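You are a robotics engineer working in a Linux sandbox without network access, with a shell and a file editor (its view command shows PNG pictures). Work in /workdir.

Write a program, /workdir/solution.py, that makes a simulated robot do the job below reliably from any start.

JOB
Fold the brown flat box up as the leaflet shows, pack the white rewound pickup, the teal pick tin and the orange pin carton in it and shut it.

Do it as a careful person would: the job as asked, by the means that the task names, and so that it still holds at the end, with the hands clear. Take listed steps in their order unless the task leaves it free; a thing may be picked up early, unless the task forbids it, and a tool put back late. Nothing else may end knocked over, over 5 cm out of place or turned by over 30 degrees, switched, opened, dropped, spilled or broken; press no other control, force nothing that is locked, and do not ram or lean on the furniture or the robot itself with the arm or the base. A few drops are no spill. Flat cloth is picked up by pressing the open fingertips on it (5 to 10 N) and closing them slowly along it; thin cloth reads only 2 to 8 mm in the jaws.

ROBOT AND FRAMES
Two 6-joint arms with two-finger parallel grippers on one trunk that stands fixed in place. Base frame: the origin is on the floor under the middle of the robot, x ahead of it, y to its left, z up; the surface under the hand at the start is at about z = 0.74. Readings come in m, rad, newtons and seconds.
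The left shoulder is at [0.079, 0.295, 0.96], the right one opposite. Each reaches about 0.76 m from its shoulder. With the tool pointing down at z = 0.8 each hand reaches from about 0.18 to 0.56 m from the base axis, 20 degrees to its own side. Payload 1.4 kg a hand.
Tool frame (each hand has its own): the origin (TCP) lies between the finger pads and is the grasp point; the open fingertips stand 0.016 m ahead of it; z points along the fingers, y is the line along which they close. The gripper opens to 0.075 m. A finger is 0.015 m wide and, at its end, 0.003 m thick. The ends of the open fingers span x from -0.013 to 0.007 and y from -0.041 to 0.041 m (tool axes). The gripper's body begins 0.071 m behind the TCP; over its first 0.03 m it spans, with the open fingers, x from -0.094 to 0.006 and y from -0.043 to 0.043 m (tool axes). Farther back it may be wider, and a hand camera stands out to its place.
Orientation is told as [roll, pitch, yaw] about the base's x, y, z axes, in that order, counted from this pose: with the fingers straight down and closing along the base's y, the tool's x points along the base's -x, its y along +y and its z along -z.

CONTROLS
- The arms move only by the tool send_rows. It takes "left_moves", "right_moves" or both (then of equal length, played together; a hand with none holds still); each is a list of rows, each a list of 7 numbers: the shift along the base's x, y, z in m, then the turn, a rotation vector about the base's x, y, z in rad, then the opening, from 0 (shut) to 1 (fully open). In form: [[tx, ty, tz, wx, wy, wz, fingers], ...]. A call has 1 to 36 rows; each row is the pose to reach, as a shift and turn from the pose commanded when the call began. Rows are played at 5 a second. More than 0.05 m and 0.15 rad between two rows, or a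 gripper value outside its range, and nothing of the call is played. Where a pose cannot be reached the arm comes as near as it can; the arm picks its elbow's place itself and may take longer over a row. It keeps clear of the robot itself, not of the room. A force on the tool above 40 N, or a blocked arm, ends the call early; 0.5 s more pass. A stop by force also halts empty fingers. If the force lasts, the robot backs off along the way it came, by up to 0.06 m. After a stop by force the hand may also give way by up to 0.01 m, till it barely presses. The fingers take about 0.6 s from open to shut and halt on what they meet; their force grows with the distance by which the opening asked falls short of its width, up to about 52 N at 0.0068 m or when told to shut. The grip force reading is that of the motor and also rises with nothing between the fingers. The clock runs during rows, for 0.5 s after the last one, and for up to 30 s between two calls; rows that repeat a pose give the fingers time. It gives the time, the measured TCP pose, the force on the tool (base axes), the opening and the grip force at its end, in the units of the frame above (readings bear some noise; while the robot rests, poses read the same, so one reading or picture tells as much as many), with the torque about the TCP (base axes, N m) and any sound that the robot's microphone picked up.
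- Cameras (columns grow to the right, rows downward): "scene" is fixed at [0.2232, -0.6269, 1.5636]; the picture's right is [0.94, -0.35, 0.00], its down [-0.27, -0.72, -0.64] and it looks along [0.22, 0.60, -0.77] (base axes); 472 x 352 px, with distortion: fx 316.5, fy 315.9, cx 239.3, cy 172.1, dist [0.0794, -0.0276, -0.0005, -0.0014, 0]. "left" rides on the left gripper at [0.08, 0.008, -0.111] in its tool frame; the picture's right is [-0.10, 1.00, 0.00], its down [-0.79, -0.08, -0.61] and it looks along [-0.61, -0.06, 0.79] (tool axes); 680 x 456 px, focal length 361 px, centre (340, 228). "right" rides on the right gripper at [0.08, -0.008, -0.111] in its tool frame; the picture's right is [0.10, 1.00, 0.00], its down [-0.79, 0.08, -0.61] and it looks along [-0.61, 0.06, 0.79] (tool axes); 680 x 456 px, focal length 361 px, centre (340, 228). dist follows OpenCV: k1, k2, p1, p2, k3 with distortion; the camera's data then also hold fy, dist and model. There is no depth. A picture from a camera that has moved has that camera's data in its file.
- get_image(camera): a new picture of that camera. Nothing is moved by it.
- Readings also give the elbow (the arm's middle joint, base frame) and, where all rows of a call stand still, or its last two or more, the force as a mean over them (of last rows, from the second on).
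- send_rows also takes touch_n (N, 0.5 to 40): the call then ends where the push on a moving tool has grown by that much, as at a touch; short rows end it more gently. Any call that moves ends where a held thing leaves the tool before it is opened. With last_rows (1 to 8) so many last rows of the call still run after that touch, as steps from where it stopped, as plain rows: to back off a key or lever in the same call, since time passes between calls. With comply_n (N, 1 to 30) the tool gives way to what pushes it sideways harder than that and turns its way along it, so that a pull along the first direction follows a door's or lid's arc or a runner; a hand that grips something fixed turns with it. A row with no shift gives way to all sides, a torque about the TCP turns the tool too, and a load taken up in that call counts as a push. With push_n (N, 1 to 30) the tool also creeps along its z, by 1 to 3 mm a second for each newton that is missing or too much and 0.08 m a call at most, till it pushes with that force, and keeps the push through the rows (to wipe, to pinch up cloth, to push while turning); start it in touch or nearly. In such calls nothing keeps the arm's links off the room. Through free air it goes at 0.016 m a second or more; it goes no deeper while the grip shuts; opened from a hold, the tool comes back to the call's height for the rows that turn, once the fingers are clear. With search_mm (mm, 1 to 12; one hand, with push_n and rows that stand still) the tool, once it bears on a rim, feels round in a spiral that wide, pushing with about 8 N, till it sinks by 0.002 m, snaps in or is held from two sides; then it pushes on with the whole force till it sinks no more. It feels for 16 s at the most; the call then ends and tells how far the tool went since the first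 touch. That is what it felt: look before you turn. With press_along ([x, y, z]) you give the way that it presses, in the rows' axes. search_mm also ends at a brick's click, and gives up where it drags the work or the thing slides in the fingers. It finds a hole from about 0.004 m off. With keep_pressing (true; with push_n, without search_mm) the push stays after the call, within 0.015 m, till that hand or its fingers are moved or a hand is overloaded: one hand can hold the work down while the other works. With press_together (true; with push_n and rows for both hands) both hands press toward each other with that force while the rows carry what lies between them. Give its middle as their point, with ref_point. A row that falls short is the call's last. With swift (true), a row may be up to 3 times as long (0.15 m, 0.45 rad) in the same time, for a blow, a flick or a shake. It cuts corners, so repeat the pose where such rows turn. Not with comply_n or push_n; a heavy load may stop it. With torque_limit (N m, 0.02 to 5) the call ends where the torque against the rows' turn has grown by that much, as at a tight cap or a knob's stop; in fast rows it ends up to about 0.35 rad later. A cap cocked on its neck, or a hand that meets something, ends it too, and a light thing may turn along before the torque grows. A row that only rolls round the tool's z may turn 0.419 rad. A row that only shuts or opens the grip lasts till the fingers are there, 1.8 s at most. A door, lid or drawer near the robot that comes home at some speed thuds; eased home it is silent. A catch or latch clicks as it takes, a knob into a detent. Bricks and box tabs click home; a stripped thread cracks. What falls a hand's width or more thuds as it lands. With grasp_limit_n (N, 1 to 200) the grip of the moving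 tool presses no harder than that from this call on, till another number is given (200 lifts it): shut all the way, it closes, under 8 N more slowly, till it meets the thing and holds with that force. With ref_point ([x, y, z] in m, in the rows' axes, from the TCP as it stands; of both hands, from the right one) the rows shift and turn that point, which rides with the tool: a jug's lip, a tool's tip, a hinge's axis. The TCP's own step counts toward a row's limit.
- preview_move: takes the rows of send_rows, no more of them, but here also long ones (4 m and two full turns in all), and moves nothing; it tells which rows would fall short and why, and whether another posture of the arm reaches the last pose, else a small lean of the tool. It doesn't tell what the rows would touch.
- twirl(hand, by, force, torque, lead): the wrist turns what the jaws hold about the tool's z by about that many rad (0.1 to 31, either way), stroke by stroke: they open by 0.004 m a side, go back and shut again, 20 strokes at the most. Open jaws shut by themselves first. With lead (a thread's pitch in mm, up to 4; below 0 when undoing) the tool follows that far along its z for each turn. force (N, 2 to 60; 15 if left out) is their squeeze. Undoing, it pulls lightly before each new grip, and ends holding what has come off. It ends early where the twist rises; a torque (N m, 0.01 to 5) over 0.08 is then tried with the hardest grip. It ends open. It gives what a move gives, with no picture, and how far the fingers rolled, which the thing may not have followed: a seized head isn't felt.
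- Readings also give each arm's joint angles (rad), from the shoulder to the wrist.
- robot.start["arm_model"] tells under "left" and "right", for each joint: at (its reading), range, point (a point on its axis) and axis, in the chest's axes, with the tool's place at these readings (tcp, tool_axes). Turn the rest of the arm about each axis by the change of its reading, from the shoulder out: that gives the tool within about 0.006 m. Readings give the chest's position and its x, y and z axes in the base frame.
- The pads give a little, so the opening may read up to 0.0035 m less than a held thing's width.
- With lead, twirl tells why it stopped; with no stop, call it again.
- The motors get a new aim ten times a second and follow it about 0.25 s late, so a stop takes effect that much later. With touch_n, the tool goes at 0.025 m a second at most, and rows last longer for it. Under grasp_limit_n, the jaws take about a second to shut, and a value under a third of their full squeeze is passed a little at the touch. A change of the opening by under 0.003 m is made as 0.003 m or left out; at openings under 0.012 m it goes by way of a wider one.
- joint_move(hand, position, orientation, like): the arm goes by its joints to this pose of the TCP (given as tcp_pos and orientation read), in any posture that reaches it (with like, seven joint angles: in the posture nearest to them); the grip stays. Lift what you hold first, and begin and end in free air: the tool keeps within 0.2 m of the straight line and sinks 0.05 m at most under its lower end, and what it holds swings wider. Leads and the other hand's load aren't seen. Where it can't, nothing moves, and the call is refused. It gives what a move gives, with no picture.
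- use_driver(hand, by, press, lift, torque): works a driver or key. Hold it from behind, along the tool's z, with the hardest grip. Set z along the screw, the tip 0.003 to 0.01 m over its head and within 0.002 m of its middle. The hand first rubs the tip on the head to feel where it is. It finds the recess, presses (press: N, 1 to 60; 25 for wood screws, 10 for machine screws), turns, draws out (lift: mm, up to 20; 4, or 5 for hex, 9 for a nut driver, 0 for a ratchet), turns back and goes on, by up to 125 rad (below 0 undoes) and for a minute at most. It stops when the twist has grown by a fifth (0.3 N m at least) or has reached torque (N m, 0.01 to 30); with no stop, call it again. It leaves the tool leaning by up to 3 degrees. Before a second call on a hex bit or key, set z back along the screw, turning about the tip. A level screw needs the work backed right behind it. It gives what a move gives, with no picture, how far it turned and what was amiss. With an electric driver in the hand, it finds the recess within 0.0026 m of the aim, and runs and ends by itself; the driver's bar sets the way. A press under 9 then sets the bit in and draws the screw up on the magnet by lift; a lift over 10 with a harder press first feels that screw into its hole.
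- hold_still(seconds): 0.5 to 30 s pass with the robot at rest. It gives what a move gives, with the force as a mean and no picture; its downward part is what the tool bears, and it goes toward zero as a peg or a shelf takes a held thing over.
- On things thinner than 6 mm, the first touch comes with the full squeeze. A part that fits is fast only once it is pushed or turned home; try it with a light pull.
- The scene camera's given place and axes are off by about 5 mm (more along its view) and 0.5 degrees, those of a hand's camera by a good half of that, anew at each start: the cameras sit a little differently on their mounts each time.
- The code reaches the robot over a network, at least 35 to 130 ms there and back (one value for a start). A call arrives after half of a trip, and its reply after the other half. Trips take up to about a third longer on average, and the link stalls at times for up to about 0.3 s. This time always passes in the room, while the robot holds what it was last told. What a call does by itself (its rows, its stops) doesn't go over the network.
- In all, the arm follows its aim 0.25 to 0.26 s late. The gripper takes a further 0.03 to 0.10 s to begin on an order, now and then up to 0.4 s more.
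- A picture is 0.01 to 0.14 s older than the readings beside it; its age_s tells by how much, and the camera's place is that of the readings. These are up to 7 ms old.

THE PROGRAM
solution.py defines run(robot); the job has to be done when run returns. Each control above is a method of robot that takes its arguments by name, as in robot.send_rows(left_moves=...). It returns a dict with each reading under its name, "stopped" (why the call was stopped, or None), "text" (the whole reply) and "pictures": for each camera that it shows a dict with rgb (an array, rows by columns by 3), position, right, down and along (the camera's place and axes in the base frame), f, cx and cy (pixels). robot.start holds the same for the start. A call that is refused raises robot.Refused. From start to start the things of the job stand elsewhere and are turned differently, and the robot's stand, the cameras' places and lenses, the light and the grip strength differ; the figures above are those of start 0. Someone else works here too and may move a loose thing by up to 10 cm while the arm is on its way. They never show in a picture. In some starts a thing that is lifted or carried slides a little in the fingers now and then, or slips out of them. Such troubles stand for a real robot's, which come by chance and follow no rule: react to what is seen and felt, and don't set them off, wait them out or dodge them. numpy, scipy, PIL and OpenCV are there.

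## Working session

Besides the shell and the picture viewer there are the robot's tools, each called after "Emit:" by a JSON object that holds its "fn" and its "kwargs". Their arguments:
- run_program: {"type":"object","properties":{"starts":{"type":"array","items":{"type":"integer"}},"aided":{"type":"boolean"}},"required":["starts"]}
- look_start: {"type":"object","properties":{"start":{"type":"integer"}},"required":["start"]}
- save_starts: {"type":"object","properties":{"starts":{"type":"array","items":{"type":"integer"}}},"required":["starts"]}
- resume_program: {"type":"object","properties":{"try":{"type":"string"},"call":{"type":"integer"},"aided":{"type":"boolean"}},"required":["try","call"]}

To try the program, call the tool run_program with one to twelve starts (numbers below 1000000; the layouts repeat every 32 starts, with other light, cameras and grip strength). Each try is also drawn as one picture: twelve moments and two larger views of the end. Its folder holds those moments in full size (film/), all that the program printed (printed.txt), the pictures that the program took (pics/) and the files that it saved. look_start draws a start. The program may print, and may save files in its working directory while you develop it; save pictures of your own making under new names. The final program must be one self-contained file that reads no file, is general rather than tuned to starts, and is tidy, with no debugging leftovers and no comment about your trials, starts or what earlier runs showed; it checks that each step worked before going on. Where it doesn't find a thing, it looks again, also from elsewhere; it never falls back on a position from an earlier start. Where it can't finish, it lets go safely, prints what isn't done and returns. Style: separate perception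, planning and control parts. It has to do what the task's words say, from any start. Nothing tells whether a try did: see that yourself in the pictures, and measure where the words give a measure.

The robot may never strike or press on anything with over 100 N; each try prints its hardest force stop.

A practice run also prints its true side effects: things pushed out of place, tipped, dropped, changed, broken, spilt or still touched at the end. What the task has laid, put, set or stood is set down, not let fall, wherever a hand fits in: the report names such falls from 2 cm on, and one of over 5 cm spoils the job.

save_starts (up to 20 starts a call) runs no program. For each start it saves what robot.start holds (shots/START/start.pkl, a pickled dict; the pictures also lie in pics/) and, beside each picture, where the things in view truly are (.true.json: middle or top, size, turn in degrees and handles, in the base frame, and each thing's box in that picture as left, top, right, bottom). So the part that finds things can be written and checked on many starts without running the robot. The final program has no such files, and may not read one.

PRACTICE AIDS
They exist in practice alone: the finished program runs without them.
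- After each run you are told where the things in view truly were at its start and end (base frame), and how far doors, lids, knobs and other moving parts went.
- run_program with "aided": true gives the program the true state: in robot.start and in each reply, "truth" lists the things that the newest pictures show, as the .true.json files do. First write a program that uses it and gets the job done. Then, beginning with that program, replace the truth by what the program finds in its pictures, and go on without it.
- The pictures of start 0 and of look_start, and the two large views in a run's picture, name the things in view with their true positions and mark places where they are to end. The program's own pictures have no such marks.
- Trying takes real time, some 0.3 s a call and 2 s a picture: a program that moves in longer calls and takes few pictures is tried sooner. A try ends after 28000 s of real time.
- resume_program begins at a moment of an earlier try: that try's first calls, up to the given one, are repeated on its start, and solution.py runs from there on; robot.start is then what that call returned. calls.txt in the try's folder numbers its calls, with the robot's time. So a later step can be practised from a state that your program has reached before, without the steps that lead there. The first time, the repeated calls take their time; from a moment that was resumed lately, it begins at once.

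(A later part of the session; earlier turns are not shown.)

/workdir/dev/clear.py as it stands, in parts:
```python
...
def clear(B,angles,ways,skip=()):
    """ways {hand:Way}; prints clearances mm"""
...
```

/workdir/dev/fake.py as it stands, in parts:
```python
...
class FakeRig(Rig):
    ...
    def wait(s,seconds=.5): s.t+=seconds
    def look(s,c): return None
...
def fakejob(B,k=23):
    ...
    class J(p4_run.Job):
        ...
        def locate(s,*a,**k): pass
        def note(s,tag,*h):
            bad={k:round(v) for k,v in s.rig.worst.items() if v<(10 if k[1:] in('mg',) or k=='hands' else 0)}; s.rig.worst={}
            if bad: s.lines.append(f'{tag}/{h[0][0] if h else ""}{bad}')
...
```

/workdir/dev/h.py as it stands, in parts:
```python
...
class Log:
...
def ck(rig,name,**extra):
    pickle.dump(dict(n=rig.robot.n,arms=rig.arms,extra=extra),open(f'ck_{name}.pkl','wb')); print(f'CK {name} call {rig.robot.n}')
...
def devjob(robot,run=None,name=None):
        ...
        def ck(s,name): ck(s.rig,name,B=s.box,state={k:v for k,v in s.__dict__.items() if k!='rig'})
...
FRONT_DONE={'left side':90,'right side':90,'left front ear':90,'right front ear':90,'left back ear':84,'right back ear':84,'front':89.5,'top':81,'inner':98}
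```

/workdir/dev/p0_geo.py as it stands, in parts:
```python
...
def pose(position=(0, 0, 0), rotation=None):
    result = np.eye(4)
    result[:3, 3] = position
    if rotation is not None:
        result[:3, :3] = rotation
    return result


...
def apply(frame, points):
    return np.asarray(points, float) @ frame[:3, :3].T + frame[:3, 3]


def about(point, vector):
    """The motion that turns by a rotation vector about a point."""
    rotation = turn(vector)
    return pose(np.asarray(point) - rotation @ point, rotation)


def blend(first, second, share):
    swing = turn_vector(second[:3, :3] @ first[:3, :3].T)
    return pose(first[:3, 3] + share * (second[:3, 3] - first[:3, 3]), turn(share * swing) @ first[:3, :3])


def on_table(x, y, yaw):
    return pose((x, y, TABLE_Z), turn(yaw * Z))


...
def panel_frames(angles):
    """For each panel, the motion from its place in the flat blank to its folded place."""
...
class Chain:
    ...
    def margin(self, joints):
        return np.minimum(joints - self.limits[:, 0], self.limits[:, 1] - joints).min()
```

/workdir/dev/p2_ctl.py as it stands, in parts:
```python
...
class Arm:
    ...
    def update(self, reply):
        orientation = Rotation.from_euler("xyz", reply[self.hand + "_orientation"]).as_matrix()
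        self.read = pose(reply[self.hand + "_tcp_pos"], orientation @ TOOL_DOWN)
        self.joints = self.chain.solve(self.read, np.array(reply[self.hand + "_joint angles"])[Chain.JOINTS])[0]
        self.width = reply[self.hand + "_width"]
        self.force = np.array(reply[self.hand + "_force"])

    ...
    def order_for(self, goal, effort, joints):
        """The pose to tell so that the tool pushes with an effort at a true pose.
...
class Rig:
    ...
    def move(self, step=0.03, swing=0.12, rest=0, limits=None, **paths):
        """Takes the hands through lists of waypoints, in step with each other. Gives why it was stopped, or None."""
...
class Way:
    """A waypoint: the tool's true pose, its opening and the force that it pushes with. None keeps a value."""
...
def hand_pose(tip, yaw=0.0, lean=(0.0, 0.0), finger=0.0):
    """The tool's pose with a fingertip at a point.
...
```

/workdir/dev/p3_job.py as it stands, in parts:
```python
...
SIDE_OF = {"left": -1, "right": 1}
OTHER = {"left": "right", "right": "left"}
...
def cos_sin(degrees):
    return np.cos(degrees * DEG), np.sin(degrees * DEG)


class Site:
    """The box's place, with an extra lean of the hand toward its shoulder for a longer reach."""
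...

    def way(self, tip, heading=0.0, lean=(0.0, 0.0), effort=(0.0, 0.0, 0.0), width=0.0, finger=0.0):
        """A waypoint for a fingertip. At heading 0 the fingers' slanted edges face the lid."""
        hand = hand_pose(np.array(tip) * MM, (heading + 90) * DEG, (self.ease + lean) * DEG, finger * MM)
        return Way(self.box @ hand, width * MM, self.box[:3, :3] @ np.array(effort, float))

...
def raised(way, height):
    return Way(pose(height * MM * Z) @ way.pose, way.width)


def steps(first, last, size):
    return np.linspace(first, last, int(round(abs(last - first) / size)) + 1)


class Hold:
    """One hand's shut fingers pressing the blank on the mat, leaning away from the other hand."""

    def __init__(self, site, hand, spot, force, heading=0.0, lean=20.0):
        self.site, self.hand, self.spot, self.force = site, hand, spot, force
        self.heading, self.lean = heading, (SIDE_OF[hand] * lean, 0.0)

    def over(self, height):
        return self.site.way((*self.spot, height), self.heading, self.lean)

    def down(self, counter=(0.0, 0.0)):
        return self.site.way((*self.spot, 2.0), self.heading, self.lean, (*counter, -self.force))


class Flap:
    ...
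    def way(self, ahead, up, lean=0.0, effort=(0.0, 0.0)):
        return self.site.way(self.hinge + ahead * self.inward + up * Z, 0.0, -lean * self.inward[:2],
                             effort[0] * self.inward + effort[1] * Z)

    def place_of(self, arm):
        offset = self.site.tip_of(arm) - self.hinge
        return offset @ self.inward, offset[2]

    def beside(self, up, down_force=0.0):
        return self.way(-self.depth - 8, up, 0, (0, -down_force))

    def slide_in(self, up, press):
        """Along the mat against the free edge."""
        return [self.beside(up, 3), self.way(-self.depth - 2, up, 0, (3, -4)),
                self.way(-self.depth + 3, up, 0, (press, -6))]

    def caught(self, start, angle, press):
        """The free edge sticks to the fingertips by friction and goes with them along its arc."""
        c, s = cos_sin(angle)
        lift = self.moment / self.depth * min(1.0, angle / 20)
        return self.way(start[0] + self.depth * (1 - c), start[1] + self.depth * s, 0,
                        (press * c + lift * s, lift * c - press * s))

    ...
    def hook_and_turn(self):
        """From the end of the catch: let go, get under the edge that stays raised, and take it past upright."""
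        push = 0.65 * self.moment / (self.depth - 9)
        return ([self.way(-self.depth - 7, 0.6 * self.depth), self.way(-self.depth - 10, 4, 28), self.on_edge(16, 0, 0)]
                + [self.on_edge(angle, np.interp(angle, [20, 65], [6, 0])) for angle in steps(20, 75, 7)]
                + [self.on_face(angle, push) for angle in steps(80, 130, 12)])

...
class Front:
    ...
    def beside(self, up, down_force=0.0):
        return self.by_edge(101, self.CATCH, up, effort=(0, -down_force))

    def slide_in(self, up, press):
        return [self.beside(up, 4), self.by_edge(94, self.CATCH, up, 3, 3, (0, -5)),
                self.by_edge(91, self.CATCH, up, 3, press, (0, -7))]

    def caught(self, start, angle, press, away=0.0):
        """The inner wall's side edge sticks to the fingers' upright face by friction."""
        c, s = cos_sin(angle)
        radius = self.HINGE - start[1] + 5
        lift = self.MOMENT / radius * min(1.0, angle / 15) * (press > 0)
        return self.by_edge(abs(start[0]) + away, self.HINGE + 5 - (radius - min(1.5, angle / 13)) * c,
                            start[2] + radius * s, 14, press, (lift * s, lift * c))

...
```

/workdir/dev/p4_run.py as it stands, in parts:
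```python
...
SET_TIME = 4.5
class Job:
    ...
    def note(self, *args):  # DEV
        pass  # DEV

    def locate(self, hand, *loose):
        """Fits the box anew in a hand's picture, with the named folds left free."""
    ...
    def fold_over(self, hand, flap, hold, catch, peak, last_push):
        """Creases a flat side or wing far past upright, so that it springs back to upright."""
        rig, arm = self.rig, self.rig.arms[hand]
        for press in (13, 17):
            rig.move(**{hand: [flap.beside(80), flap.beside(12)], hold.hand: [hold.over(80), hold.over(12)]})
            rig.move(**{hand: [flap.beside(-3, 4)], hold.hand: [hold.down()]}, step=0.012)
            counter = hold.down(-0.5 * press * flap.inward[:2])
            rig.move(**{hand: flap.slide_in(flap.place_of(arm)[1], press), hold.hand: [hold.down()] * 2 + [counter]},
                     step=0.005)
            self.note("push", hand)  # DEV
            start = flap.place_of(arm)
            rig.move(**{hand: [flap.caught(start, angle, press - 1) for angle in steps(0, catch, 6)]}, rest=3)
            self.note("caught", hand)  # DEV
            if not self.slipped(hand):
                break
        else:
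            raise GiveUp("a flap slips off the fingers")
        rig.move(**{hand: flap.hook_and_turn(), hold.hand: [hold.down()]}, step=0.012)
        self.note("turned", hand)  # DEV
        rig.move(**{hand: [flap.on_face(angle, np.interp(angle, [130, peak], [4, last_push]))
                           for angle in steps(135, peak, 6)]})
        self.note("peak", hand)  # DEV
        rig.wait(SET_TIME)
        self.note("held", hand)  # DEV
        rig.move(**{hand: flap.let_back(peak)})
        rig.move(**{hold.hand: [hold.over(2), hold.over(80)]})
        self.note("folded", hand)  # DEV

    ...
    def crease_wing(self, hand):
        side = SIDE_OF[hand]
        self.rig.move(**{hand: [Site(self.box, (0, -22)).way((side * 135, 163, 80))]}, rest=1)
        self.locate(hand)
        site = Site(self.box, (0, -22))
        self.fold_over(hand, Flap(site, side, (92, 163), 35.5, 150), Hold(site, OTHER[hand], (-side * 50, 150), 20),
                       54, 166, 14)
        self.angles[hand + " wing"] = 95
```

```bash
cd /workdir; python - <<'E'
p='/workdir/dev/p4_run.py'; s=open(p).read()
a=s.index("        for press in (13, 17):"); b=s.index("        rig.move(**{hand: flap.hook_and_turn()")
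s=s[:a]+'''        press = 13
        rig.move(**{hand: [flap.beside(80), flap.beside(12)], hold.hand: [hold.over(80), hold.over(12)]})
        rig.move(**{hand: [flap.beside(-3, 4)], hold.hand: [hold.down()]}, step=0.012)
        counter = hold.down(-0.5 * press * flap.inward[:2])
        rig.move(**{hand: flap.slide_in(flap.place_of(arm)[1], press), hold.hand: [hold.down()] * 2 + [counter]},
                 step=0.005)
        self.note("push", hand)  # DEV
        start = flap.place_of(arm)
        rig.move(**{hand: [flap.caught(start, angle, press - 1) for angle in steps(0, catch, 6)]}, rest=3)
        self.note("caught", hand)  # DEV
'''+s[b:]
s=s.replace("35.5, 150)","35.5, 220)")
s+='''
    def raise_back(self, hand):
        rig, site, side = self.rig, Site(self.box), SIDE_OF[hand]
        lid, hold = Lid(site, hand), Hold(site, OTHER[hand], (-side * 45, -5), 20, -side * 60, 20, 20)
        start = lid.by_wing(0, 34)
        rig.move(**{hand: [raised(start, 70), start], hold.hand: [hold.over(80), hold.over(12)]})
        rig.move(**{hand: [lid.by_wing(0, 0)], hold.hand: [hold.down()]}, rest=3, limits={"grasp_limit_n": 14})
        self.note("wing held", hand)  # DEV
        rig.move(**{hand: [lid.by_wing(angle, 0, 3) for angle in steps(6, 48, 6)]})
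        self.note("half", hand)  # DEV
        rig.move(**{hand: [lid.by_wing(angle, 0, 3) for angle in steps(54, 102, 6)]})
        self.note("up", hand)  # DEV
        rig.wait(SET_TIME)
        self.note("held", hand)  # DEV
        rig.move(**{hand: [lid.by_wing(angle, 0) for angle in steps(95, 62, 8)]})
        self.note("back", hand)  # DEV
        rig.move(**{hand: [lid.by_wing(62, 30), lid.by_wing(62, 30), lid.by_wing(62, 30, out=60)]}, limits={"grasp_limit_n": 200})
        self.note("let go", hand)  # DEV
        self.angles.update(back=56, lid=3)

    def crease_flap(self, hand, peak=100):
        rig, site = self.rig, Site(self.box)
        lid, back, bend = Lid(site, hand), self.angles["back"], self.angles["lid"]
        rig.move(**{hand: [lid.by_flap(back, bend, 40, 50, 80), lid.by_flap(back, bend, 0, 50, 55), lid.by_flap(back, bend, 0, 50)]})
        self.note("at flap", hand)  # DEV
        rig.move(**{hand: [lid.by_flap(back, bend, 0, 0)]}, rest=3)
        self.note("pinched", hand)  # DEV
        rig.move(**{hand: [lid.by_flap(back, bend, angle, 0) for angle in steps(10, peak, 10)]})
        self.note("peak", hand)  # DEV
        rig.wait(3)
        rest = 0.56 * peak
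        rig.move(**{hand: [lid.by_flap(back, bend, rest, 0), lid.by_flap(back, bend, rest, 20), lid.by_flap(back, bend, rest, 20),
                           lid.by_flap(back, bend, rest, 20, 60)]})
        self.note("flap", hand)  # DEV
        self.angles.update(flap=rest)
'''
open(p,'w').write(s)
p='/workdir/dev/p3_job.py'; s=open(p).read()
s=s.replace('''effort=(0.0, 0.0, 0.0), width=0.0, finger=0.0):
        """A waypoint for a fingertip. At heading 0 the fingers' slanted edges face the lid."""
        hand = hand_pose(np.array(tip) * MM, (heading + 90) * DEG, (self.ease + lean) * DEG, finger * MM)
        return Way(self.box @ hand, width''','''effort=(0.0, 0.0, 0.0), width=0.0, finger=0.0, tilt=0.0):
        """A waypoint for a fingertip. At heading 0 the fingers' slanted edges face the lid.

        After its lean, the hand's top is tilted toward the box's front.
        """
        tip = np.array(tip) * MM
        hand = about(tip, tilt * DEG * X) @ hand_pose(tip, (heading + 90) * DEG, (self.ease + lean) * DEG, finger * MM)
        return Way(self.box @ hand, width''')
s=s.replace('''    def __init__(self, site, hand, spot, force, heading=0.0, lean=20.0):
        self.site, self.hand, self.spot, self.force = site, hand, spot, force
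        self.heading, self.lean = heading, (SIDE_OF[hand] * lean, 0.0)''','''    def __init__(self, site, hand, spot, force, heading=0.0, lean=20.0, forward=0.0, level=2.0):
        self.site, self.hand, self.spot, self.force, self.level = site, hand, spot, force, level
        self.heading, self.lean = heading, (SIDE_OF[hand] * lean, -forward)''')
s=s.replace("self.site.way((*self.spot, 2.0), self.heading","self.site.way((*self.spot, self.level), self.heading")
s+='''

def folded(name, point, **angles):
    """Where a point of the flat blank goes when the given folds are made."""
    return apply(panel_frames({key: angle * DEG for key, angle in angles.items()})[name], np.array(point) * MM) / MM


def backed_off(way, distance):
    return Way(way.pose @ pose(-distance * MM * Z), way.width, way.effort)


class Lid:
    """The back wall with the lid and its flap."""

    def __init__(self, site, hand):
        self.site, self.side = site, SIDE_OF[hand]

    def by_wing(self, angle, width, lift=0.0, out=0.0):
        """The jaws across a standing wing, which pivots in them while it is carried round the back wall's foot."""
        c, s = cos_sin(angle)
        return backed_off(self.site.way(folded("lid", (self.side * 88, 165, 17), back=angle), 0, (0, 0),
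                                        (0, -lift * s, lift * c), width, tilt=20 + 0.4 * angle), out)

    def by_flap(self, back, lid, flap, width, out=0.0):
        """The jaws on the flap's faces, coming in aslant from the hand's side."""
        tip = folded("flap", (self.side * 42, 211, 1.5), back=back, lid=lid, flap=flap)
        return backed_off(self.site.way(tip, self.side * 90, (self.side * 48, 0), width=width,
                                        tilt=back + lid + flap - 90), out)

    def rear_finger(self, tip, tilt, width, effort=(0.0, 0.0, 0.0)):
        return self.site.way((self.side * 30, *tip[1:]), self.side * 90, (self.side * 15, 0), effort, width,
                             -self.side * width / 2, tilt)

    def pushed_over(self, back, lid, push=0.0, gap=0.0):
        """The rear finger behind the lid, with the flap between the open jaws."""
        tilt = np.interp(back + lid, [60, 110, 150], [10, 10, -3])
        below = np.interp(back + lid, [100, 140], [16, 32])
        c, s = cos_sin(min(back + lid, 90 + tilt))
        up = np.array([0, *cos_sin(max(back + lid, 90 + tilt))])
        tip = folded("lid", (0, 202.6, -gap), back=back, lid=lid) - below * up
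        c, s = cos_sin(back + lid)
        return self.rear_finger(tip, tilt, 75, (0, -push * s, push * c))

    def tucking(self, lid, flap, push=0.0, tuck=0.0, back=86.0):
        """The rear fingertip on the lid and the front one on the flap."""
        rear = folded("lid", (0, 170.6, 0), back=back, lid=lid)
        front = folded("flap", (0, 226.6, 0), back=back, lid=lid, flap=flap)
        _, ahead, down = rear - front
        (c, s), (flap_c, flap_s) = cos_sin(back + lid), cos_sin(back + lid + flap)
        return self.rear_finger(rear, np.arctan2(down, ahead) / DEG, np.hypot(ahead, down),
                                (0, -push * s - tuck * flap_s, push * c + tuck * flap_c))
'''
s=s.replace("        c, s = cos_sin(min(back + lid, 90 + tilt))\n","")
open(p,'w').write(s)
E
cat > tmp/f1.py <<'E'
import sys; sys.path.insert(0,'/workdir/dev')
from fake import *
B=on_table(.385,-.02,-91*DEG)
j=fakejob(B)
for f,h in ((j.raise_back,'right'),(j.crease_flap,'right')):
    f(h); print(f.__name__,round(j.rig.t),j.lines); j.lines=[]
site=Site(B); lid=Lid(site,'right'); hold=Hold(site,'left',(-45,-5),20,-60,20,20)
A=dict(FRONT_DONE); A['left wing']=A['right wing']=100
for a in (0,30,60,80,100): print(a,clear(B,{**A,'back':min(a,92)-a*.04,'lid':a*.1},{'right':lid.by_wing(a,3),'left':hold.down()},skip=[('right','right wing'),('left','floor')]))
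for a in (0,30,60,80,100,120): print(a,clear(B,{**A,'back':56,'lid':3,'flap':a},{'right':lid.by_flap(56,3,a,3),'left':hold.down()},skip=[('right','flap'),('left','floor')]))
corner=Hold(site,'left',(-88,-53),20,-20,22,15,46)
for b,l in ((56,3),(90,8),(90,30),(90,50),(88,65)): print(b,l,clear(B,{**A,'back':b,'lid':l,'flap':56},{'right':lid.pushed_over(b,l),'left':corner.down()},skip=[('right','lid'),('left','top'),('left','front'),('left','inner'),('left','left side'),('left','left front ear')]))
for l,f in ((69,56),(69,80),(69,108),(80,104)): w=lid.tucking(l,f); print(l,f,round(w.width*1000),clear(B,{**A,'back':86,'lid':l,'flap':f},{'right':w,'left':corner.down()},skip=[('right','lid'),('right','flap'),('left','top'),('left','front'),('left','inner'),('left','left side'),('left','left front ear')]),folded('flap',(0,238.2,0),back=86,lid=l,flap=f))
E
python tmp/f1.py
```

```text
raise_back 19 []Traceback (most recent call last):
  File "/workdir/tmp/f1.py", line 6, in <module>
    f(h); print(f.__name__,round(j.rig.t),j.lines); j.lines=[]
    ~^^^
  File "/workdir/dev/p4_run.py", line 178, in crease_flap
    rig.move(**{hand: [lid.by_flap(back, bend, 40, 50, 80), lid.by_flap(back, bend, 0, 50, 55), lid.by_flap(back, bend, 0, 50)]})
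    ~~~~~~~~^^^^^^^^^^^^^^^^^^^^^^^^^^^^^^^^^^^^^^^^^^^^^^^^^^^^^^^^^^^^^^^^^^^^^^^^^^^^^^^^^^^^^^^^^^^^^^^^^^^^^^^^^^^^^^^^^^^^^
  File "/workdir/dev/p2_ctl.py", line 120, in move
    orders = {hand: self.orders(hand, rows[hand] + rows[hand][-1:] * rest) for hand in paths}
                    ~~~~~~~~~~~^^^^^^^^^^^^^^^^^^^^^^^^^^^^^^^^^^^^^^^^^^^
  File "/workdir/dev/p2_ctl.py", line 132, in orders
    raise GiveUp(f"the {hand} arm can't reach {np.round(way.pose[:3, 3], 3)}")
p2_ctl.GiveUp: the right arm can't reach [ 0.5 -0.1  0.9]
```

```bash
cd /workdir; cat > tmp/f2.py <<'E'
import sys; sys.path.insert(0,'/workdir/dev')
from fake import *
j=fakejob(on_table(.385,-.02,-91*DEG)); arm=j.rig.arms['right']
print(arm.chain.limits/DEG)
for x0,y0,yaw in ((.385,-.02,-91),(.33,-.02,-91),(.33,-.02,-110),(.385,-.02,-110)):
  site=Site(on_table(x0,y0,yaw*DEG)); print(x0,y0,yaw)
  for psi in (0,20,35,48,60,75):
    out=[]
    for fl,back in ((0,56),(0,66),(0,76),(100,56),(100,76)):
        tip = folded("flap", (42, 211, 1.5), back=back, lid=3, flap=fl)
        w=site.way(tip,90,(psi,0),tilt=back+3+fl-90)
        q=arm.joints
        for t in np.linspace(0,1,8): o,q,m=arm.order_for(blend(arm.aim,w.pose,t),np.zeros(3),q)
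        out.append(f'{m*1000:3.0f}/{arm.chain.margin(q)/DEG:3.0f}')
    print(psi,out)
E
python tmp/f2.py
```

```text
[[-148.  173.]
 [ -88.  118.]
 [   2.  175.]
 [ -88.   88.]
 [   2.  178.]
 [-118.  118.]]
0.385 -0.02 -91
0 ['128/  0', '117/  8', ' 85/ 10', '  0/ 46', '  0/  1']
20 [' 97/  0', ' 96/  8', ' 29/  0', '  0/ 33', ' 55/ -1']
35 [' 83/  0', ' 46/  0', '  0/ 16', '  0/ 24', ' 97/ -1']
48 [' 79/  8', '  3/ -0', '  0/ 29', '  0/ 20', '109/ -1']
60 [' 31/  0', '  0/ 20', '  0/ 28', '  0/ 18', ' 91/ -1']
75 ['  0/ 11', '  0/ 13', '  0/ 15', '  0/ 17', ' 48/ -1']
0.33 -0.02 -91
0 ['151/  8', '105/  0', ' 58/  0', '  0/ 40', ' 20/ -1']
20 ['100/  9', ' 33/  0', '  0/ 14', '  0/ 28', ' 96/ -1']
35 [' 74/  0', '  0/  7', '  0/ 28', '  0/ 18', '172/ -1']
48 [' 39/ -0', '  0/ 21', '  0/ 40', '  0/ 11', '213/ -1']
60 ['  0/ 14', '  0/ 26', '  0/ 29', '  0/  8', '193/ -1']
75 ['  0/ 11', '  0/ 13', '  0/ 15', '  0/  7', '121/ -1']
0.33 -0.02 -110
0 ['120/  0', ' 63/  0', '  0/  4', '  0/ 25', '  0/  7']
20 [' 40/ -0', '  0/ 14', '  0/ 29', '  0/ 34', ' 49/ -1']
35 ['  0/ 17', '  0/ 34', '  0/ 47', '  0/ 18', '120/ -1']
48 ['  0/ 33', '  0/ 39', '  0/ 46', '  0/  5', '212/ -1']
60 ['  0/ 25', '  0/ 31', '  0/ 37', ' 27/ -1', '252/ -1']
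75 ['  0/ 18', '  0/ 23', '  0/ 28', ' 73/ -1', '254/ -1']
0.385 -0.02 -110
0 ['106/  0', '110/  9', ' 48/  0', '  0/ 29', '  0/  9']
20 [' 70/  0', ' 38/  0', '  0/ 20', '  0/ 39', ' 25/ -1']
35 [' 39/  0', '  0/ 23', '  0/ 40', '  0/ 23', ' 79/ -1']
48 ['  0/ 25', '  0/ 38', '  0/ 45', '  0/ 13', '132/ -1']
60 ['  0/ 25', '  0/ 30', '  0/ 36', '  0/  5', '166/ -1']
75 ['  0/ 18', '  0/ 22', '  0/ 27', '  5/ -1', '150/ -1']
```

```bash
cd /workdir; cat > tmp/f2.py <<'E'
import sys; sys.path.insert(0,'/workdir/dev')
from fake import *
j=fakejob(on_table(.385,-.02,-91*DEG)); arm=j.rig.arms['right']
for x0,y0,yaw in ((.385,-.02,-91),(.33,-.02,-91),(.42,.03,-91),(.36,.05,-91),(.36,0,-80),(.36,0,-105)):
  site=Site(on_table(x0,y0,yaw*DEG)); print(x0,y0,yaw)
  for psi in (15,30,45):
    out=[]
    for fl,back,tilt in ((0,56,-10),(0,56,0),(0,56,10),(0,56,20),(100,56,69),(100,40,53)):
        tip = folded("flap", (42, 211, 1.5), back=back, lid=3, flap=fl)
        w=site.way(tip,90,(psi,0),tilt=tilt)
        q=arm.joints
        for t in np.linspace(0,1,8): o,q,m=arm.order_for(blend(arm.aim,w.pose,t),np.zeros(3),q)
        out.append(f'{m*1000:3.0f}/{arm.chain.margin(q)/DEG:3.0f}')
    print(psi,out)
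E
python tmp/f2.py
```

```text
0.385 -0.02 -91
15 [' 57/  8', '  9/  3', '  0/ 30', '  0/ 48', '  0/ 36', '  0/ 50']
30 [' 12/  0', '  0/ 24', '  0/ 43', '  0/ 54', '  0/ 27', '  0/ 46']
45 ['  0/ 17', '  0/ 38', '  0/ 49', '  0/ 51', '  0/ 21', '  0/ 43']
0.33 -0.02 -91
15 ['  0/  1', '  0/ 23', '  0/ 39', '  0/ 55', '  0/ 33', '  0/ 49']
30 ['  0/ 19', '  0/ 36', '  0/ 52', '  0/ 57', '  0/ 21', '  0/ 41']
45 ['  0/ 33', '  0/ 46', '  0/ 50', '  0/ 54', '  0/ 13', '  0/ 37']
0.42 0.03 -91
15 [' 64/ 12', ' 40/ 11', ' 16/  0', '  0/ 37', '  0/ 44', '  0/ 51']
30 [' 56/  0', ' 22/  0', '  0/ 33', '  0/ 54', '  0/ 35', '  0/ 47']
45 [' 27/  0', '  0/ 28', '  0/ 50', '  0/ 55', '  0/ 28', '  0/ 45']
0.36 0.05 -91
15 [' 44/  9', ' 12/  0', '  0/ 27', '  0/ 45', '  0/ 44', '  0/ 56']
30 [' 13/  0', '  0/ 27', '  0/ 46', '  0/ 62', '  0/ 31', '  0/ 51']
45 ['  0/ 29', '  0/ 47', '  0/ 54', '  0/ 58', '  0/ 22', '  0/ 46']
0.36 0 -80
15 [' 48/  0', '  9/  0', '  0/ 27', '  0/ 47', '  0/ 34', '  0/ 45']
30 [' 29/  0', '  0/ 15', '  0/ 38', '  0/ 48', '  0/ 27', '  0/ 42']
45 [' 39/  0', '  0/ 27', '  0/ 45', '  0/ 45', '  0/ 24', '  0/ 39']
0.36 0 -105
15 ['  0/  5', '  0/ 24', '  0/ 39', '  0/ 52', '  0/ 44', '  0/ 57']
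30 ['  0/ 29', '  0/ 44', '  0/ 57', '  0/ 69', '  0/ 27', '  0/ 45']
45 ['  0/ 46', '  0/ 52', '  0/ 58', '  0/ 59', '  0/ 14', '  0/ 38']
```

```bash
cd /workdir; python - <<'E'
p='/workdir/dev/p4_run.py'; s=open(p).read()
a=s.index("        rig.move(**{hand: [lid.by_flap(back, bend, 40, 50, 80)")
s=s[:a]+'''        upright = 90 - back - bend
        rig.move(**{hand: [lid.by_flap(back, bend, upright + 20, 54, 70), lid.by_flap(back, bend, upright, 54, 45),
                           lid.by_flap(back, bend, upright, 54)]})
        self.note("at flap", hand)  # DEV
        rig.move(**{hand: [lid.by_flap(back, bend, upright, 0)]}, rest=3)
        self.note("pinched", hand)  # DEV
        rig.move(**{hand: [lid.by_flap(np.interp(angle, [upright, peak], [back, back - 10]), bend, angle, 0)
                           for angle in steps(upright + 10, peak, 10)]})
        self.note("peak", hand)  # DEV
        rig.wait(3)
        rest = 0.56 * peak
        rig.move(**{hand: [lid.by_flap(back, bend, rest, 0), lid.by_flap(back, bend, rest, 20), lid.by_flap(back, bend, rest, 20),
                           lid.by_flap(back, bend, rest, 20, 60)]})
        self.note("flap", hand)  # DEV
        self.angles.update(flap=rest)
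'''
open(p,'w').write(s)
p='/workdir/dev/p3_job.py'; s=open(p).read()
s=s.replace("(self.side * 48, 0)","(self.side * 40, 0)")
open(p,'w').write(s)
E
sed -i 's/for a in (0,30,60,80,100,120)/for a in (30,60,80,100,120)/' tmp/f1.py; python tmp/f1.py
```

```text
raise_back 19 []
crease_flap 34 []
0 {'hands': 56, 'r:lid': 12, 'rz': 77, 'l:top': 6, 'lz': 54}
30 {'hands': 51, 'r:lid': 13, 'rz': 114, 'l:top': 6, 'lz': 54}
60 {'hands': 46, 'r:lid': 10, 'rz': 119, 'l:top': 6, 'lz': 54}
80 {'hands': 36, 'r:lid': 8, 'rz': 106, 'l:top': 6, 'lz': 54}
100 {'hands': 15, 'r:lid': 22, 'rz': 77, 'l:flap': -1, 'lz': 54}
30 {'hands': 102, 'r:lid': 4, 'rz': 159, 'l:top': 6, 'lz': 54}
60 {'hands': 78, 'r:lid': 4, 'rz': 149, 'l:top': 6, 'lz': 54}
80 {'hands': 39, 'r:lid': 4, 'rz': 131, 'l:top': 6, 'lz': 54}
100 {'hands': 7, 'r:lid': 3, 'rz': 100, 'l:top': 6, 'lz': 54}
120 {'hands': 1, 'r:right wing': 0, 'rz': 72, 'l:top': 6, 'lz': 54}
56 3 {'hands': 30, 'r:flap': 0, 'rz': 153, 'l:floor': 40, 'lz': 96}
90 8 {'hands': 13, 'r:flap': 0, 'rz': 175, 'l:flap': 2, 'lz': 96}
90 30 {'hands': 7, 'r:flap': 9, 'rz': 164, 'l:flap': 0, 'lz': 96}
90 50 {'hands': 2, 'r:flap': 14, 'rz': 153, 'l:lid': -1, 'lz': 96}
88 65 {'hands': 1, 'r:flap': 15, 'rz': 139, 'l:flap': -1, 'lz': 96}
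69 56 51 {'hands': 2, 'r:top': 29, 'rz': 138, 'l:flap': 0, 'lz': 96} [  0.  -64.8  71. ]
69 80 45 {'hands': 2, 'r:top': 20, 'rz': 127, 'l:lid': 0, 'lz': 96} [  0.  -55.2  59.7]
69 108 36 {'hands': 2, 'r:top': 18, 'rz': 115, 'l:lid': 0, 'lz': 96} [  0.  -39.4  52.9]
80 104 37 {'hands': 6, 'r:inner': 3, 'rz': 88, 'l:lid': -1, 'lz': 96} [  0.  -41.6  33.9]
```

```bash
cd /workdir; cat > tmp/f1.py <<'E'
import sys; sys.path.insert(0,'/workdir/dev')
from fake import *
B=on_table(.385,-.02,-91*DEG)
site=Site(B); lid=Lid(site,'right')
A=dict(FRONT_DONE); A['left wing']=A['right wing']=100
def mn(rs):
    o={}
    for r in rs:
        for k,v in r.items(): o[k]=min(o.get(k,999),v)
    return o
for args in (((-45,-5),20,-45,24,24),((-55,-5),20,-55,28,20),((-55,0),20,-45,26,26),((-60,-10),20,-45,25,22)):
    hold=Hold(site,'left',*args)
    print(args,mn([clear(B,{**A,'back':min(a,92)-a*.04,'lid':a*.1},{'right':lid.by_wing(a,3),'left':hold.down()},skip=[('right','right wing'),('left','floor')]) for a in (0,60,80,100)]),
     mn([clear(B,{**A,'back':46,'lid':3,'flap':a},{'right':lid.by_flap(46,3,a,3),'left':hold.down()},skip=[('right','flap'),('left','floor')]) for a in (60,80,100,110)]))
SK=[('right','lid'),('right','flap'),('left','top'),('left','front'),('left','inner'),('left','left side'),('left','left front ear')]
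for args in (((-88,-53),20,-45,32,32,46),((-88,-53),20,-35,26,36,46),((-88,-53),20,-55,36,28,46),((-90,-53),20,-45,30,30,46),((-88,-53),20,40,35,15,46)):
    corner=Hold(site,'left',*args)
    print(args,mn([clear(B,{**A,'back':b,'lid':l,'flap':56},{'right':lid.pushed_over(b,l),'left':corner.down()},skip=SK) for b,l in ((56,3),(90,8),(90,30),(90,50),(88,65))]),
      mn([clear(B,{**A,'back':86,'lid':l,'flap':f},{'right':lid.tucking(l,f),'left':corner.down()},skip=SK) for l,f in ((69,56),(69,80),(69,108),(80,104),(90,90))]))
E
python tmp/f1.py
```

```text
((-45, -5), 20, -45, 24, 24) {'hands': 33, 'r:lid': 8, 'rz': 77, 'l:inner': 4, 'lz': 43, 'l:left wing': -1} {'hands': 18, 'r:lid': 2, 'rz': 85, 'l:inner': 4, 'lz': 43}
((-55, -5), 20, -55, 28, 20) {'hands': 42, 'r:lid': 8, 'rz': 77, 'l:left side': 0, 'lz': 41, 'l:left wing': -1, 'l:flap': -1} {'hands': 29, 'r:lid': 2, 'rz': 85, 'l:left side': 0, 'lz': 41}
((-55, 0), 20, -45, 26, 26) {'hands': 46, 'r:lid': 8, 'rz': 77, 'l:left side': -1, 'lz': 36, 'l:left wing': -1} {'hands': 28, 'r:lid': 2, 'rz': 85, 'l:left side': -1, 'lz': 36}
((-60, -10), 20, -45, 25, 22) {'hands': 48, 'r:lid': 8, 'rz': 77, 'l:left side': -1, 'lz': 43} {'hands': 33, 'r:lid': 2, 'rz': 85, 'l:left side': -1, 'lz': 43}
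((-88, -53), 20, -45, 32, 32, 46) {'hands': 1, 'r:right wing': 49, 'rz': 139, 'l:floor': 39, 'lz': 58, 'l:flap': 2, 'r:front': 41} {'hands': 3, 'r:top': 18, 'rz': 65, 'l:flap': 2, 'lz': 58, 'l:lid': 7, 'r:inner': -1}
((-88, -53), 20, -35, 26, 36, 46) {'hands': 1, 'r:right wing': 49, 'rz': 139, 'l:floor': 39, 'lz': 60, 'l:flap': 1, 'r:front': 41} {'hands': 1, 'r:top': 18, 'rz': 65, 'l:flap': 2, 'lz': 60, 'l:lid': 7, 'r:inner': -1}
((-88, -53), 20, -55, 36, 28, 46) {'hands': 2, 'r:right wing': 49, 'rz': 139, 'l:floor': 39, 'lz': 57, 'l:flap': 2, 'r:front': 41} {'hands': 4, 'r:top': 18, 'rz': 65, 'l:flap': 3, 'lz': 57, 'l:lid': 4, 'r:inner': -1}
((-90, -53), 20, -45, 30, 30, 46) {'hands': 1, 'r:right wing': 49, 'rz': 139, 'l:floor': 39, 'lz': 66, 'l:flap': 2, 'r:front': 41} {'hands': 2, 'r:top': 18, 'rz': 65, 'l:flap': 3, 'lz': 66, 'l:lid': 4, 'r:inner': -1}
((-88, -53), 20, 40, 35, 15, 46) {'hands': 58, 'r:right wing': 49, 'rz': 139, 'l:floor': 41, 'lz': 64, 'l:flap': 32, 'r:front': 41, 'l:left wing': 15} {'hands': 54, 'r:top': 18, 'rz': 65, 'l:flap': 10, 'lz': 64, 'l:left wing': 16, 'r:inner': -1, 'l:lid': 2}
```

```bash
cd /workdir; python - <<'E'
p='/workdir/dev/p3_job.py'; s=open(p).read()
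s=s.replace('''def folded(name''','''def clamp_way(site, hand, height, width, down_force=0.0):
    """The jaws across the finished front wall, near the hand's own end of it."""
    side = SIDE_OF[hand]
    return site.way((side * 62, -53.2, height), side * 90, (side * 28, 0), (0, 0, -down_force), width)


def folded(name''')
open(p,'w').write(s)
p='/workdir/dev/p4_run.py'; s=open(p).read()
s=s.replace('''        lid, hold = Lid(site, hand), Hold(site, OTHER[hand], (-side * 45, -5), 20, -side * 60, 20, 20)
        start = lid.by_wing(0, 34)
        rig.move(**{hand: [raised(start, 70), start], hold.hand: [hold.over(80), hold.over(12)]})
        rig.move(**{hand: [lid.by_wing(0, 0)], hold.hand: [hold.down()]}, rest=3, limits={"grasp_limit_n": 14})
''','''        lid, holder = Lid(site, hand), OTHER[hand]
        start = lid.by_wing(0, 34)
        rig.move(**{hand: [raised(start, 70), start], holder: [clamp_way(site, holder, 85, 30), clamp_way(site, holder, 16, 30)]})
        rig.move(**{holder: [clamp_way(site, holder, 16, 0)]}, rest=2)
        rig.move(**{holder: [clamp_way(site, holder, 16, 0, 8)]})
        rig.move(**{hand: [lid.by_wing(0, 0)]}, rest=3, limits={"grasp_limit_n": 14})
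''')
s=s.replace('''        self.angles.update(flap=rest)
''','''        self.angles.update(flap=rest)
        holder = OTHER[hand]
        rig.move(**{holder: [clamp_way(site, holder, 16, 0), clamp_way(site, holder, 16, 30), clamp_way(site, holder, 16, 30),
                             clamp_way(site, holder, 85, 30)]})
''')
open(p,'w').write(s)
E
cat > tmp/f1.py <<'E'
import sys; sys.path.insert(0,'/workdir/dev')
from fake import *
B=on_table(.385,-.02,-91*DEG)
j=fakejob(B)
for f,h in ((j.raise_back,'right'),(j.crease_flap,'right')):
    f(h); print(f.__name__,round(j.rig.t),j.lines); j.lines=[]
site=Site(B); lid=Lid(site,'right')
A=dict(FRONT_DONE); A['left wing']=A['right wing']=100
def mn(rs):
    o={}
    for r in rs:
        for k,v in r.items(): o[k]=min(o.get(k,999),v)
    return o
SK=[('left',n) for n in ('floor','top','front','inner','left front ear')]; c=clamp_way(site,'left',16,9)
print(mn([clear(B,{**A,'back':min(a,92)-a*.04,'lid':a*.1},{'right':lid.by_wing(a,3),'left':c},skip=SK+[('right','right wing')]) for a in (0,60,80,100)]),
     mn([clear(B,{**A,'back':46,'lid':3,'flap':a},{'right':lid.by_flap(46,3,a,3),'left':c},skip=SK+[('right','flap')]) for a in (60,80,100,110)]))
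E
python tmp/f1.py
cat > solution.py <<'E'
import sys; sys.path.insert(0,'/workdir/dev')
from h import *
from p3_job import *
@main
def run(robot):
    j=devjob(robot,'042_start23','front')
    for h in ('right','left'): j.crease_wing(h)
    j.locate('left','left wing','right wing'); j.ck('wings')
    j.raise_back('right'); j.locate('right','back','lid'); j.ck('back')
    j.crease_flap('right'); j.ck('flap')
E
```

```text
raise_back 21 []
crease_flap 39 []
{'hands': 45, 'r:lid': 8, 'rz': 77, 'l:left side': 10, 'lz': 71, 'l:left wing': 9} {'hands': 39, 'r:lid': 2, 'rz': 85, 'l:left side': 10, 'lz': 71}
```

Emit:
{"fn": "resume_program", "kwargs": {"try": "042_start23", "call": 90, "aided": true}}

```text
start 23: the program ran to its end; ended at 364 s after 39 calls; force stops 0; side effects: none; picture: runs/043_start23/film.png
truly, at the start (base frame, m): brown flat box middle [0.388, -0.02, 0.741], turned -92.0 degrees; white rewound pickup middle [0.276, 0.185, 0.749], turned 19.0 degrees; brown flat box inside top [0.39, -0.02, 0.743], turned -92.0 degrees; teal pick tin middle [0.32, -0.238, 0.748], turned 25.0 degrees; orange pin carton middle [0.537, -0.254, 0.748], turned -43.0 degrees; brown flat box left front ear middle [0.311, 0.1, 0.741], turned to -0.0 degrees (shut 90.0, open 0.0); brown flat box inner wall middle [0.261, -0.016, 0.741], turned to -0.0 degrees (shut 90.0, open 0.0); brown flat box wall top middle [0.285, -0.017, 0.741], turned to -0.0 degrees (shut 90.0, open 0.0); brown flat box front wall middle [0.31, -0.018, 0.741], turned to -0.0 degrees (shut 90.0, open 0.0); brown flat box left side middle [0.392, 0.098, 0.741], turned to 0.0 degrees (shut 90.0, open 0.0); brown flat box right front ear middle [0.304, -0.136,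 0.741], turned to -0.0 degrees (shut 90.0, open 0.0); brown flat box right side middle [0.384, -0.138, 0.741], turned to 0.0 degrees (shut 90.0, open 0.0); brown flat box left back ear middle [0.469, 0.095, 0.741], turned to 0.0 degrees (shut 90.0, open 0.0); brown flat box back wall middle [0.466, -0.023, 0.741], turned to -0.0 degrees (shut 90.0, open 0.0); brown flat box right back ear middle [0.462, -0.14, 0.741], turned to 0.0 degrees (shut 90.0, open 0.0); small valve middle [0.358, -0.379, 0.778], turned -90.0 degrees
truly, at the end (base frame, m): brown flat box middle [0.388, -0.024, 0.741], turned -91.0 degrees; white rewound pickup middle [0.276, 0.185, 0.749], turned 19.0 degrees; brown flat box inside top [0.389, -0.024, 0.743], turned -91.0 degrees; brown flat box wall top middle [0.334, -0.024, 0.785], turned to 80.9 degrees (shut 90.0, open 0.0); brown flat box right lid wing middle [0.505, -0.117, 0.818], turned to 90.9 degrees (shut 90.0, open 0.0); brown flat box left side middle [0.389, 0.072, 0.763], turned to 89.9 degrees (shut 90.0, open 0.0); brown flat box inner wall middle [0.338, -0.024, 0.764], turned to 98.0 degrees (shut 90.0, open 0.0); brown flat box front wall middle [0.331, -0.024, 0.763], turned to 89.4 degrees (shut 90.0, open 0.0); brown flat box lid flap middle [0.551, -0.026, 0.856], turned to 55.5 degrees (shut 90.0, open 0.0); brown flat box left back ear middle [0.443, 0.047, 0.763], turned to 85.8 degrees (shut 90.0, open 0.0); brown flat box lid middle [0.515, -0.026, 0.804], turned to 0.6 degrees (shut 90.0, open 0.0); brown flat box back wall middle [0.461, -0.025, 0.756], turned to 41.3 degrees (shut 90.0, open 0.0); brown flat box right back ear middle [0.442, -0.097, 0.763], turned to 85.5 degrees (shut 90.0, open 0.0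); brown flat box left lid wing middle [0.508, 0.063, 0.817], turned to 101.4 degrees (shut 90.0, open 0.0); brown flat box right side middle [0.387, -0.121, 0.763], turned to 89.7 degrees (shut 90.0, open 0.0); box leaflet middle [0.741, -0.065, 0.873], turned -93.0 degrees
truly, parts that move: brown flat box left front ear turns from 90 (shut) to 0 (open) degrees: -0 at the start, -0 to 90 on the way, 89.5 at the end; brown flat box inner wall turns from 90 (shut) to 0 (open) degrees: -0 at the start, -0 to 110.9 on the way, 98 at the end; brown flat box wall top turns from 90 (shut) to 0 (open) degrees: -0 at the start, -0 to 98.4 on the way, 80.9 at the end; brown flat box front wall turns from 90 (shut) to 0 (open) degrees: -0 at the start, -0 to 90.6 on the way, 89.4 at the end; brown flat box left side turns from 90 (shut) to 0 (open) degrees: 0 at the start, 0 to 90.1 on the way, 89.9 at the end; brown flat box right front ear turns from 90 (shut) to 0 (open) degrees: -0 at the start, -0 to 90 on the way, 89.6 at the end; brown flat box right side turns from 90 (shut) to 0 (open) degrees: 0 at the start, 0 to 90.4 on the way, 89.7 at the end; brown flat box left back ear turns from 90 (shut) to 0 (open) degrees: 0 at the start, 0 to 90 on the way, 85.8 at the end
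, 3.1, -9.0] w0
[107] caught: LS=90 lfe=90 lbe=84 rbe=83 FW=89 top=81 IW=98 lw=39 rw=101 box[387, -25, 742] -92 t0 |l tip[-111.7, 155.2, 20.6] P[13.4, 0.9, -4.9] w0
[108] turned: LS=90 lfe=90 lbe=84 rbe=83 FW=89 top=81 IW=98 lw=133 rw=101 box[387, -25, 742] -92 t0 |l tip[-69.4, 162.4, 23.4] P[1.9, -0.1, -2.2] w0
[109] peak: LS=90 lfe=90 lbe=84 rbe=83 FW=89 top=81 IW=98 lw=172 rw=101 box[387, -25, 742] -92 t0 |l tip[-61.5, 156.6, 1.3] P[-0.7, -2.0, -6.1] w0
[110] held: LS=90 lfe=90 lbe=84 rbe=83 FW=89 top=81 IW=98 lw=172 rw=101 box[387, -25, 742] -92 t0 |l tip[-61.3, 156.8, 1.4] P[-0.6, -1.6, -6.7] w0
[112] folded: LS=90 lbe=84 rbe=83 FW=89 top=81 IW=98 lw=102 rw=101 box[387, -25, 742] -92 t0 |l tip[-116.1, 163.3, 76.4] P[-0.2, 0.1, 0.1] w0
  fit 103 0.99 [ 1.  -2.5 -3. ] -0.2 {'left wing': 104, 'right wing': 103}
CK wings call 113
[117] wing held: LS=90 lfe=90 lbe=84 rbe=83 FW=90 top=81 IW=100 lw=102 rw=91 box[386, -24, 742] -91 t0 |r tip[89.5, 165.1, 17.7] P[-0.8, -0.0, -0.6] w3
[118] half: LS=90 lfe=90 lbe=86 rbe=86 FW=91 top=82 IW=99 BW=42 lw=101 rw=91 box[385, -25, 743] -92 t2 |r tip[91.0, 116.9, 90.7] P[-0.8, -2.7, 3.0] w3
[119] up: LS=90 lfe=90 lbe=90 rbe=90 FW=91 top=82 IW=99 BW=91 lw=101 rw=90 box[382, -27, 744] -94 t2 |r tip[93.2, 18.8, 102.0] P[-1.5, -7.6, 4.1] w3
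[120] held: LS=90 lfe=90 lbe=90 rbe=90 FW=90 top=82 IW=99 BW=91 lw=101 rw=90 box[381, -27, 743] -94 t2 |r tip[93.6, 17.6, 101.5] P[-1.7, -5.0, 2.0] w3
[121] back: LS=90 lfe=90 lbe=87 rbe=87 FW=90 top=82 IW=99 BW=58 lid=10 lw=101 rw=91 box[388, -23, 742] -90 t0 |r tip[89.8, 86.1, 98.8] P[-0.2, 1.7, 0.4] w3
[122] let go: LS=90 lfe=90 lbe=86 rbe=86 FW=90 top=82 IW=99 BW=46 lw=101 rw=91 box[388, -24, 742] -90 t0 |r tip[86.8, 50.9, 145.6] P[0.7, -1.9, 2.2] w30
  fit 61 0.56 [-0.9  2.4 -1.2] 0.5 {'back': 45, 'lid': 1}
CK back call 123
[124] at flap: LS=90 lfe=90 lbe=86 rbe=86 FW=90 top=82 IW=99 BW=46 lw=101 rw=91 box[388, -24, 742] -90 t0 |r tip[41.8, 158.7, 113.6] P[0.2, 0.1, 0.1] w54
[125] pinched: LS=90 lfe=90 lbe=86 rbe=86 FW=90 top=82 IW=99 BW=41 lid=4 flap=46 lw=101 rw=91 box[387, -24, 741] -90 t0 |r tip[41.4, 161.4, 115.0] P[1.6, -1.4, 1.1] w3
[126] peak: LS=90 lfe=90 lbe=85 rbe=84 FW=90 top=82 IW=99 BW=33 lid=2 flap=99 lw=101 rw=91 box[387, -24, 741] -90 t0 |r tip[41.4, 167.8, 90.3] P[-0.9, 2.1, -0.9] w3
[128] flap: LS=90 lfe=90 lbe=86 rbe=86 FW=90 top=82 IW=99 BW=41 lid=1 flap=56 lw=101 rw=91 box[387, -24, 742] -90 t0 |r tip[81.5, 149.6, 156.0] P[0.6, -0.6, 1.4] w20
CK flap call 129
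```

```bash
cd /workdir
python - <<'E'
p='/workdir/dev/p3_job.py'; s=open(p).read()
a=s.index("    def pushed_over"); b=s.index("    def tucking")
s=s[:a]+'''    def pushed_over(self, back, lid, flap, push=0.0, gap=0.0):
        """The rear finger behind the lid, with the flap between the open jaws."""
        slope = back + lid
        tilt = np.interp(slope, [45, 80, 115, 150], [22, 10, 10, -3])
        ridge, end = (folded(name, (0, y, 0), back=back, lid=lid, flap=flap) for name, y in (("lid", 202.6), ("flap", 238.2)))
        behind = np.array([0, *cos_sin(tilt)])
        tip = ridge - np.interp(slope, [100, 140], [16, 32]) * np.array([0, *cos_sin(max(slope, 90 + tilt))])
        tip += (max((end - tip) @ behind, 0.0) + gap) * behind
        c, s = cos_sin(slope)
        return self.rear_finger(tip, tilt, 75, (0, -push * s, push * c))

'''+s[b:]
s=s.replace("self.side * 90, (self.side * 15, 0), effort, width,","self.side * 90, (self.side * 20, 0), effort, width,")
s=s.replace('''back=angle), 0, (0, 0),
''','''back=angle), 0, (-self.side * 8, 0),
''')
open(p,'w').write(s)
p='/workdir/dev/p4_run.py'; s=open(p).read()
s+='''
    def shut(self, hand):
        rig, site, side = self.rig, Site(self.box), SIDE_OF[hand]
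        lid, corner = Lid(site, hand), Hold(site, OTHER[hand], (-side * 88, -53), 18, side * 45, 33, 12, 46)
        back, bend, flap = (self.angles[name] for name in ("back", "lid", "flap"))
        start = lid.pushed_over(back, bend, flap, gap=14)
        rig.move(**{hand: [backed_off(start, 70), start], corner.hand: [corner.over(100), corner.over(56)]})
        rig.move(**{corner.hand: [corner.down()]})
        self.note("start", hand, corner.hand)  # DEV
        rig.move(**{hand: [lid.pushed_over(angle, np.interp(angle, [50, 90], [bend, 12]), flap, np.interp(angle, [50, 90], [0, 2.3]))
                           for angle in steps(back, 90, 7)]})
        self.note("upright", hand)  # DEV
        for part in (steps(18, 42, 6), steps(48, 69, 7)):
            rig.move(**{hand: [lid.pushed_over(np.interp(angle, [50, 69], [91, 88]), angle, flap, 4) for angle in part]})
            self.note(f"lid {part[-1]}", hand, corner.hand)  # DEV
        self.ck("over")  # DEV
        for part in (steps(flap, 80, 8), steps(88, 108, 10)):
            rig.move(**{hand: [lid.tucking(69, angle, 3, (angle - flap) / 6) for angle in part],
                        corner.hand: [corner.down((0, -(part[-1] - flap) / 8))]})
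            self.note(f"tuck {part[-1]}", hand, corner.hand)  # DEV
        rig.look(hand)  # DEV
        rig.move(**{hand: [lid.tucking(angle, 105, 4, 8) for angle in steps(72, 80, 4)]})
        self.note("in", hand)  # DEV
        rig.look(hand)  # DEV
        top = folded("lid", (0, 170.6, 0), back=86, lid=80)
        rig.move(**{hand: [lid.rear_finger(top, 0, 62, (0, 0, -5)), lid.rear_finger((0, top[1], 46), 0, 62, (0, 0, -16))],
                    corner.hand: [corner.down()]}, rest=3)
        self.note("pressed", hand)  # DEV
        rig.wait(4)
        rig.move(**{hand: [lid.rear_finger((0, top[1], 46), 0, 62), lid.rear_finger((0, top[1], 110), 0, 62)],
                    corner.hand: [corner.over(46), corner.over(100)]})
        self.note("shut", hand)  # DEV
'''
open(p,'w').write(s)
p='/workdir/dev/fake.py'; s=open(p).read()
s=s.replace("        def note(s,tag,*h):","        def ck(s,*a): pass\n        def note(s,tag,*h):")
open(p,'w').write(s)
E
cat > tmp/f1.py <<'E'
import sys; sys.path.insert(0,'/workdir/dev')
from fake import *
B=on_table(.385,-.02,-91*DEG)
j=fakejob(B); j.angles=dict(back=41,lid=1,flap=56)
for f,h in ((j.shut,'right'),):
    f(h); print(f.__name__,round(j.rig.t),j.lines); j.lines=[]
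E
python tmp/f1.py
cat > solution.py <<'E'
import sys; sys.path.insert(0,'/workdir/dev')
from h import *
from p3_job import *
@main
def run(robot):
    j=devjob(robot,'043_start23','flap'); j.angles['back']=42
    j.locate('right','back','lid','flap')
    j.shut('right'); j.rig.wait(10); j.note('end'); j.rig.look('right')
E
```

```text
shut 24 []
```

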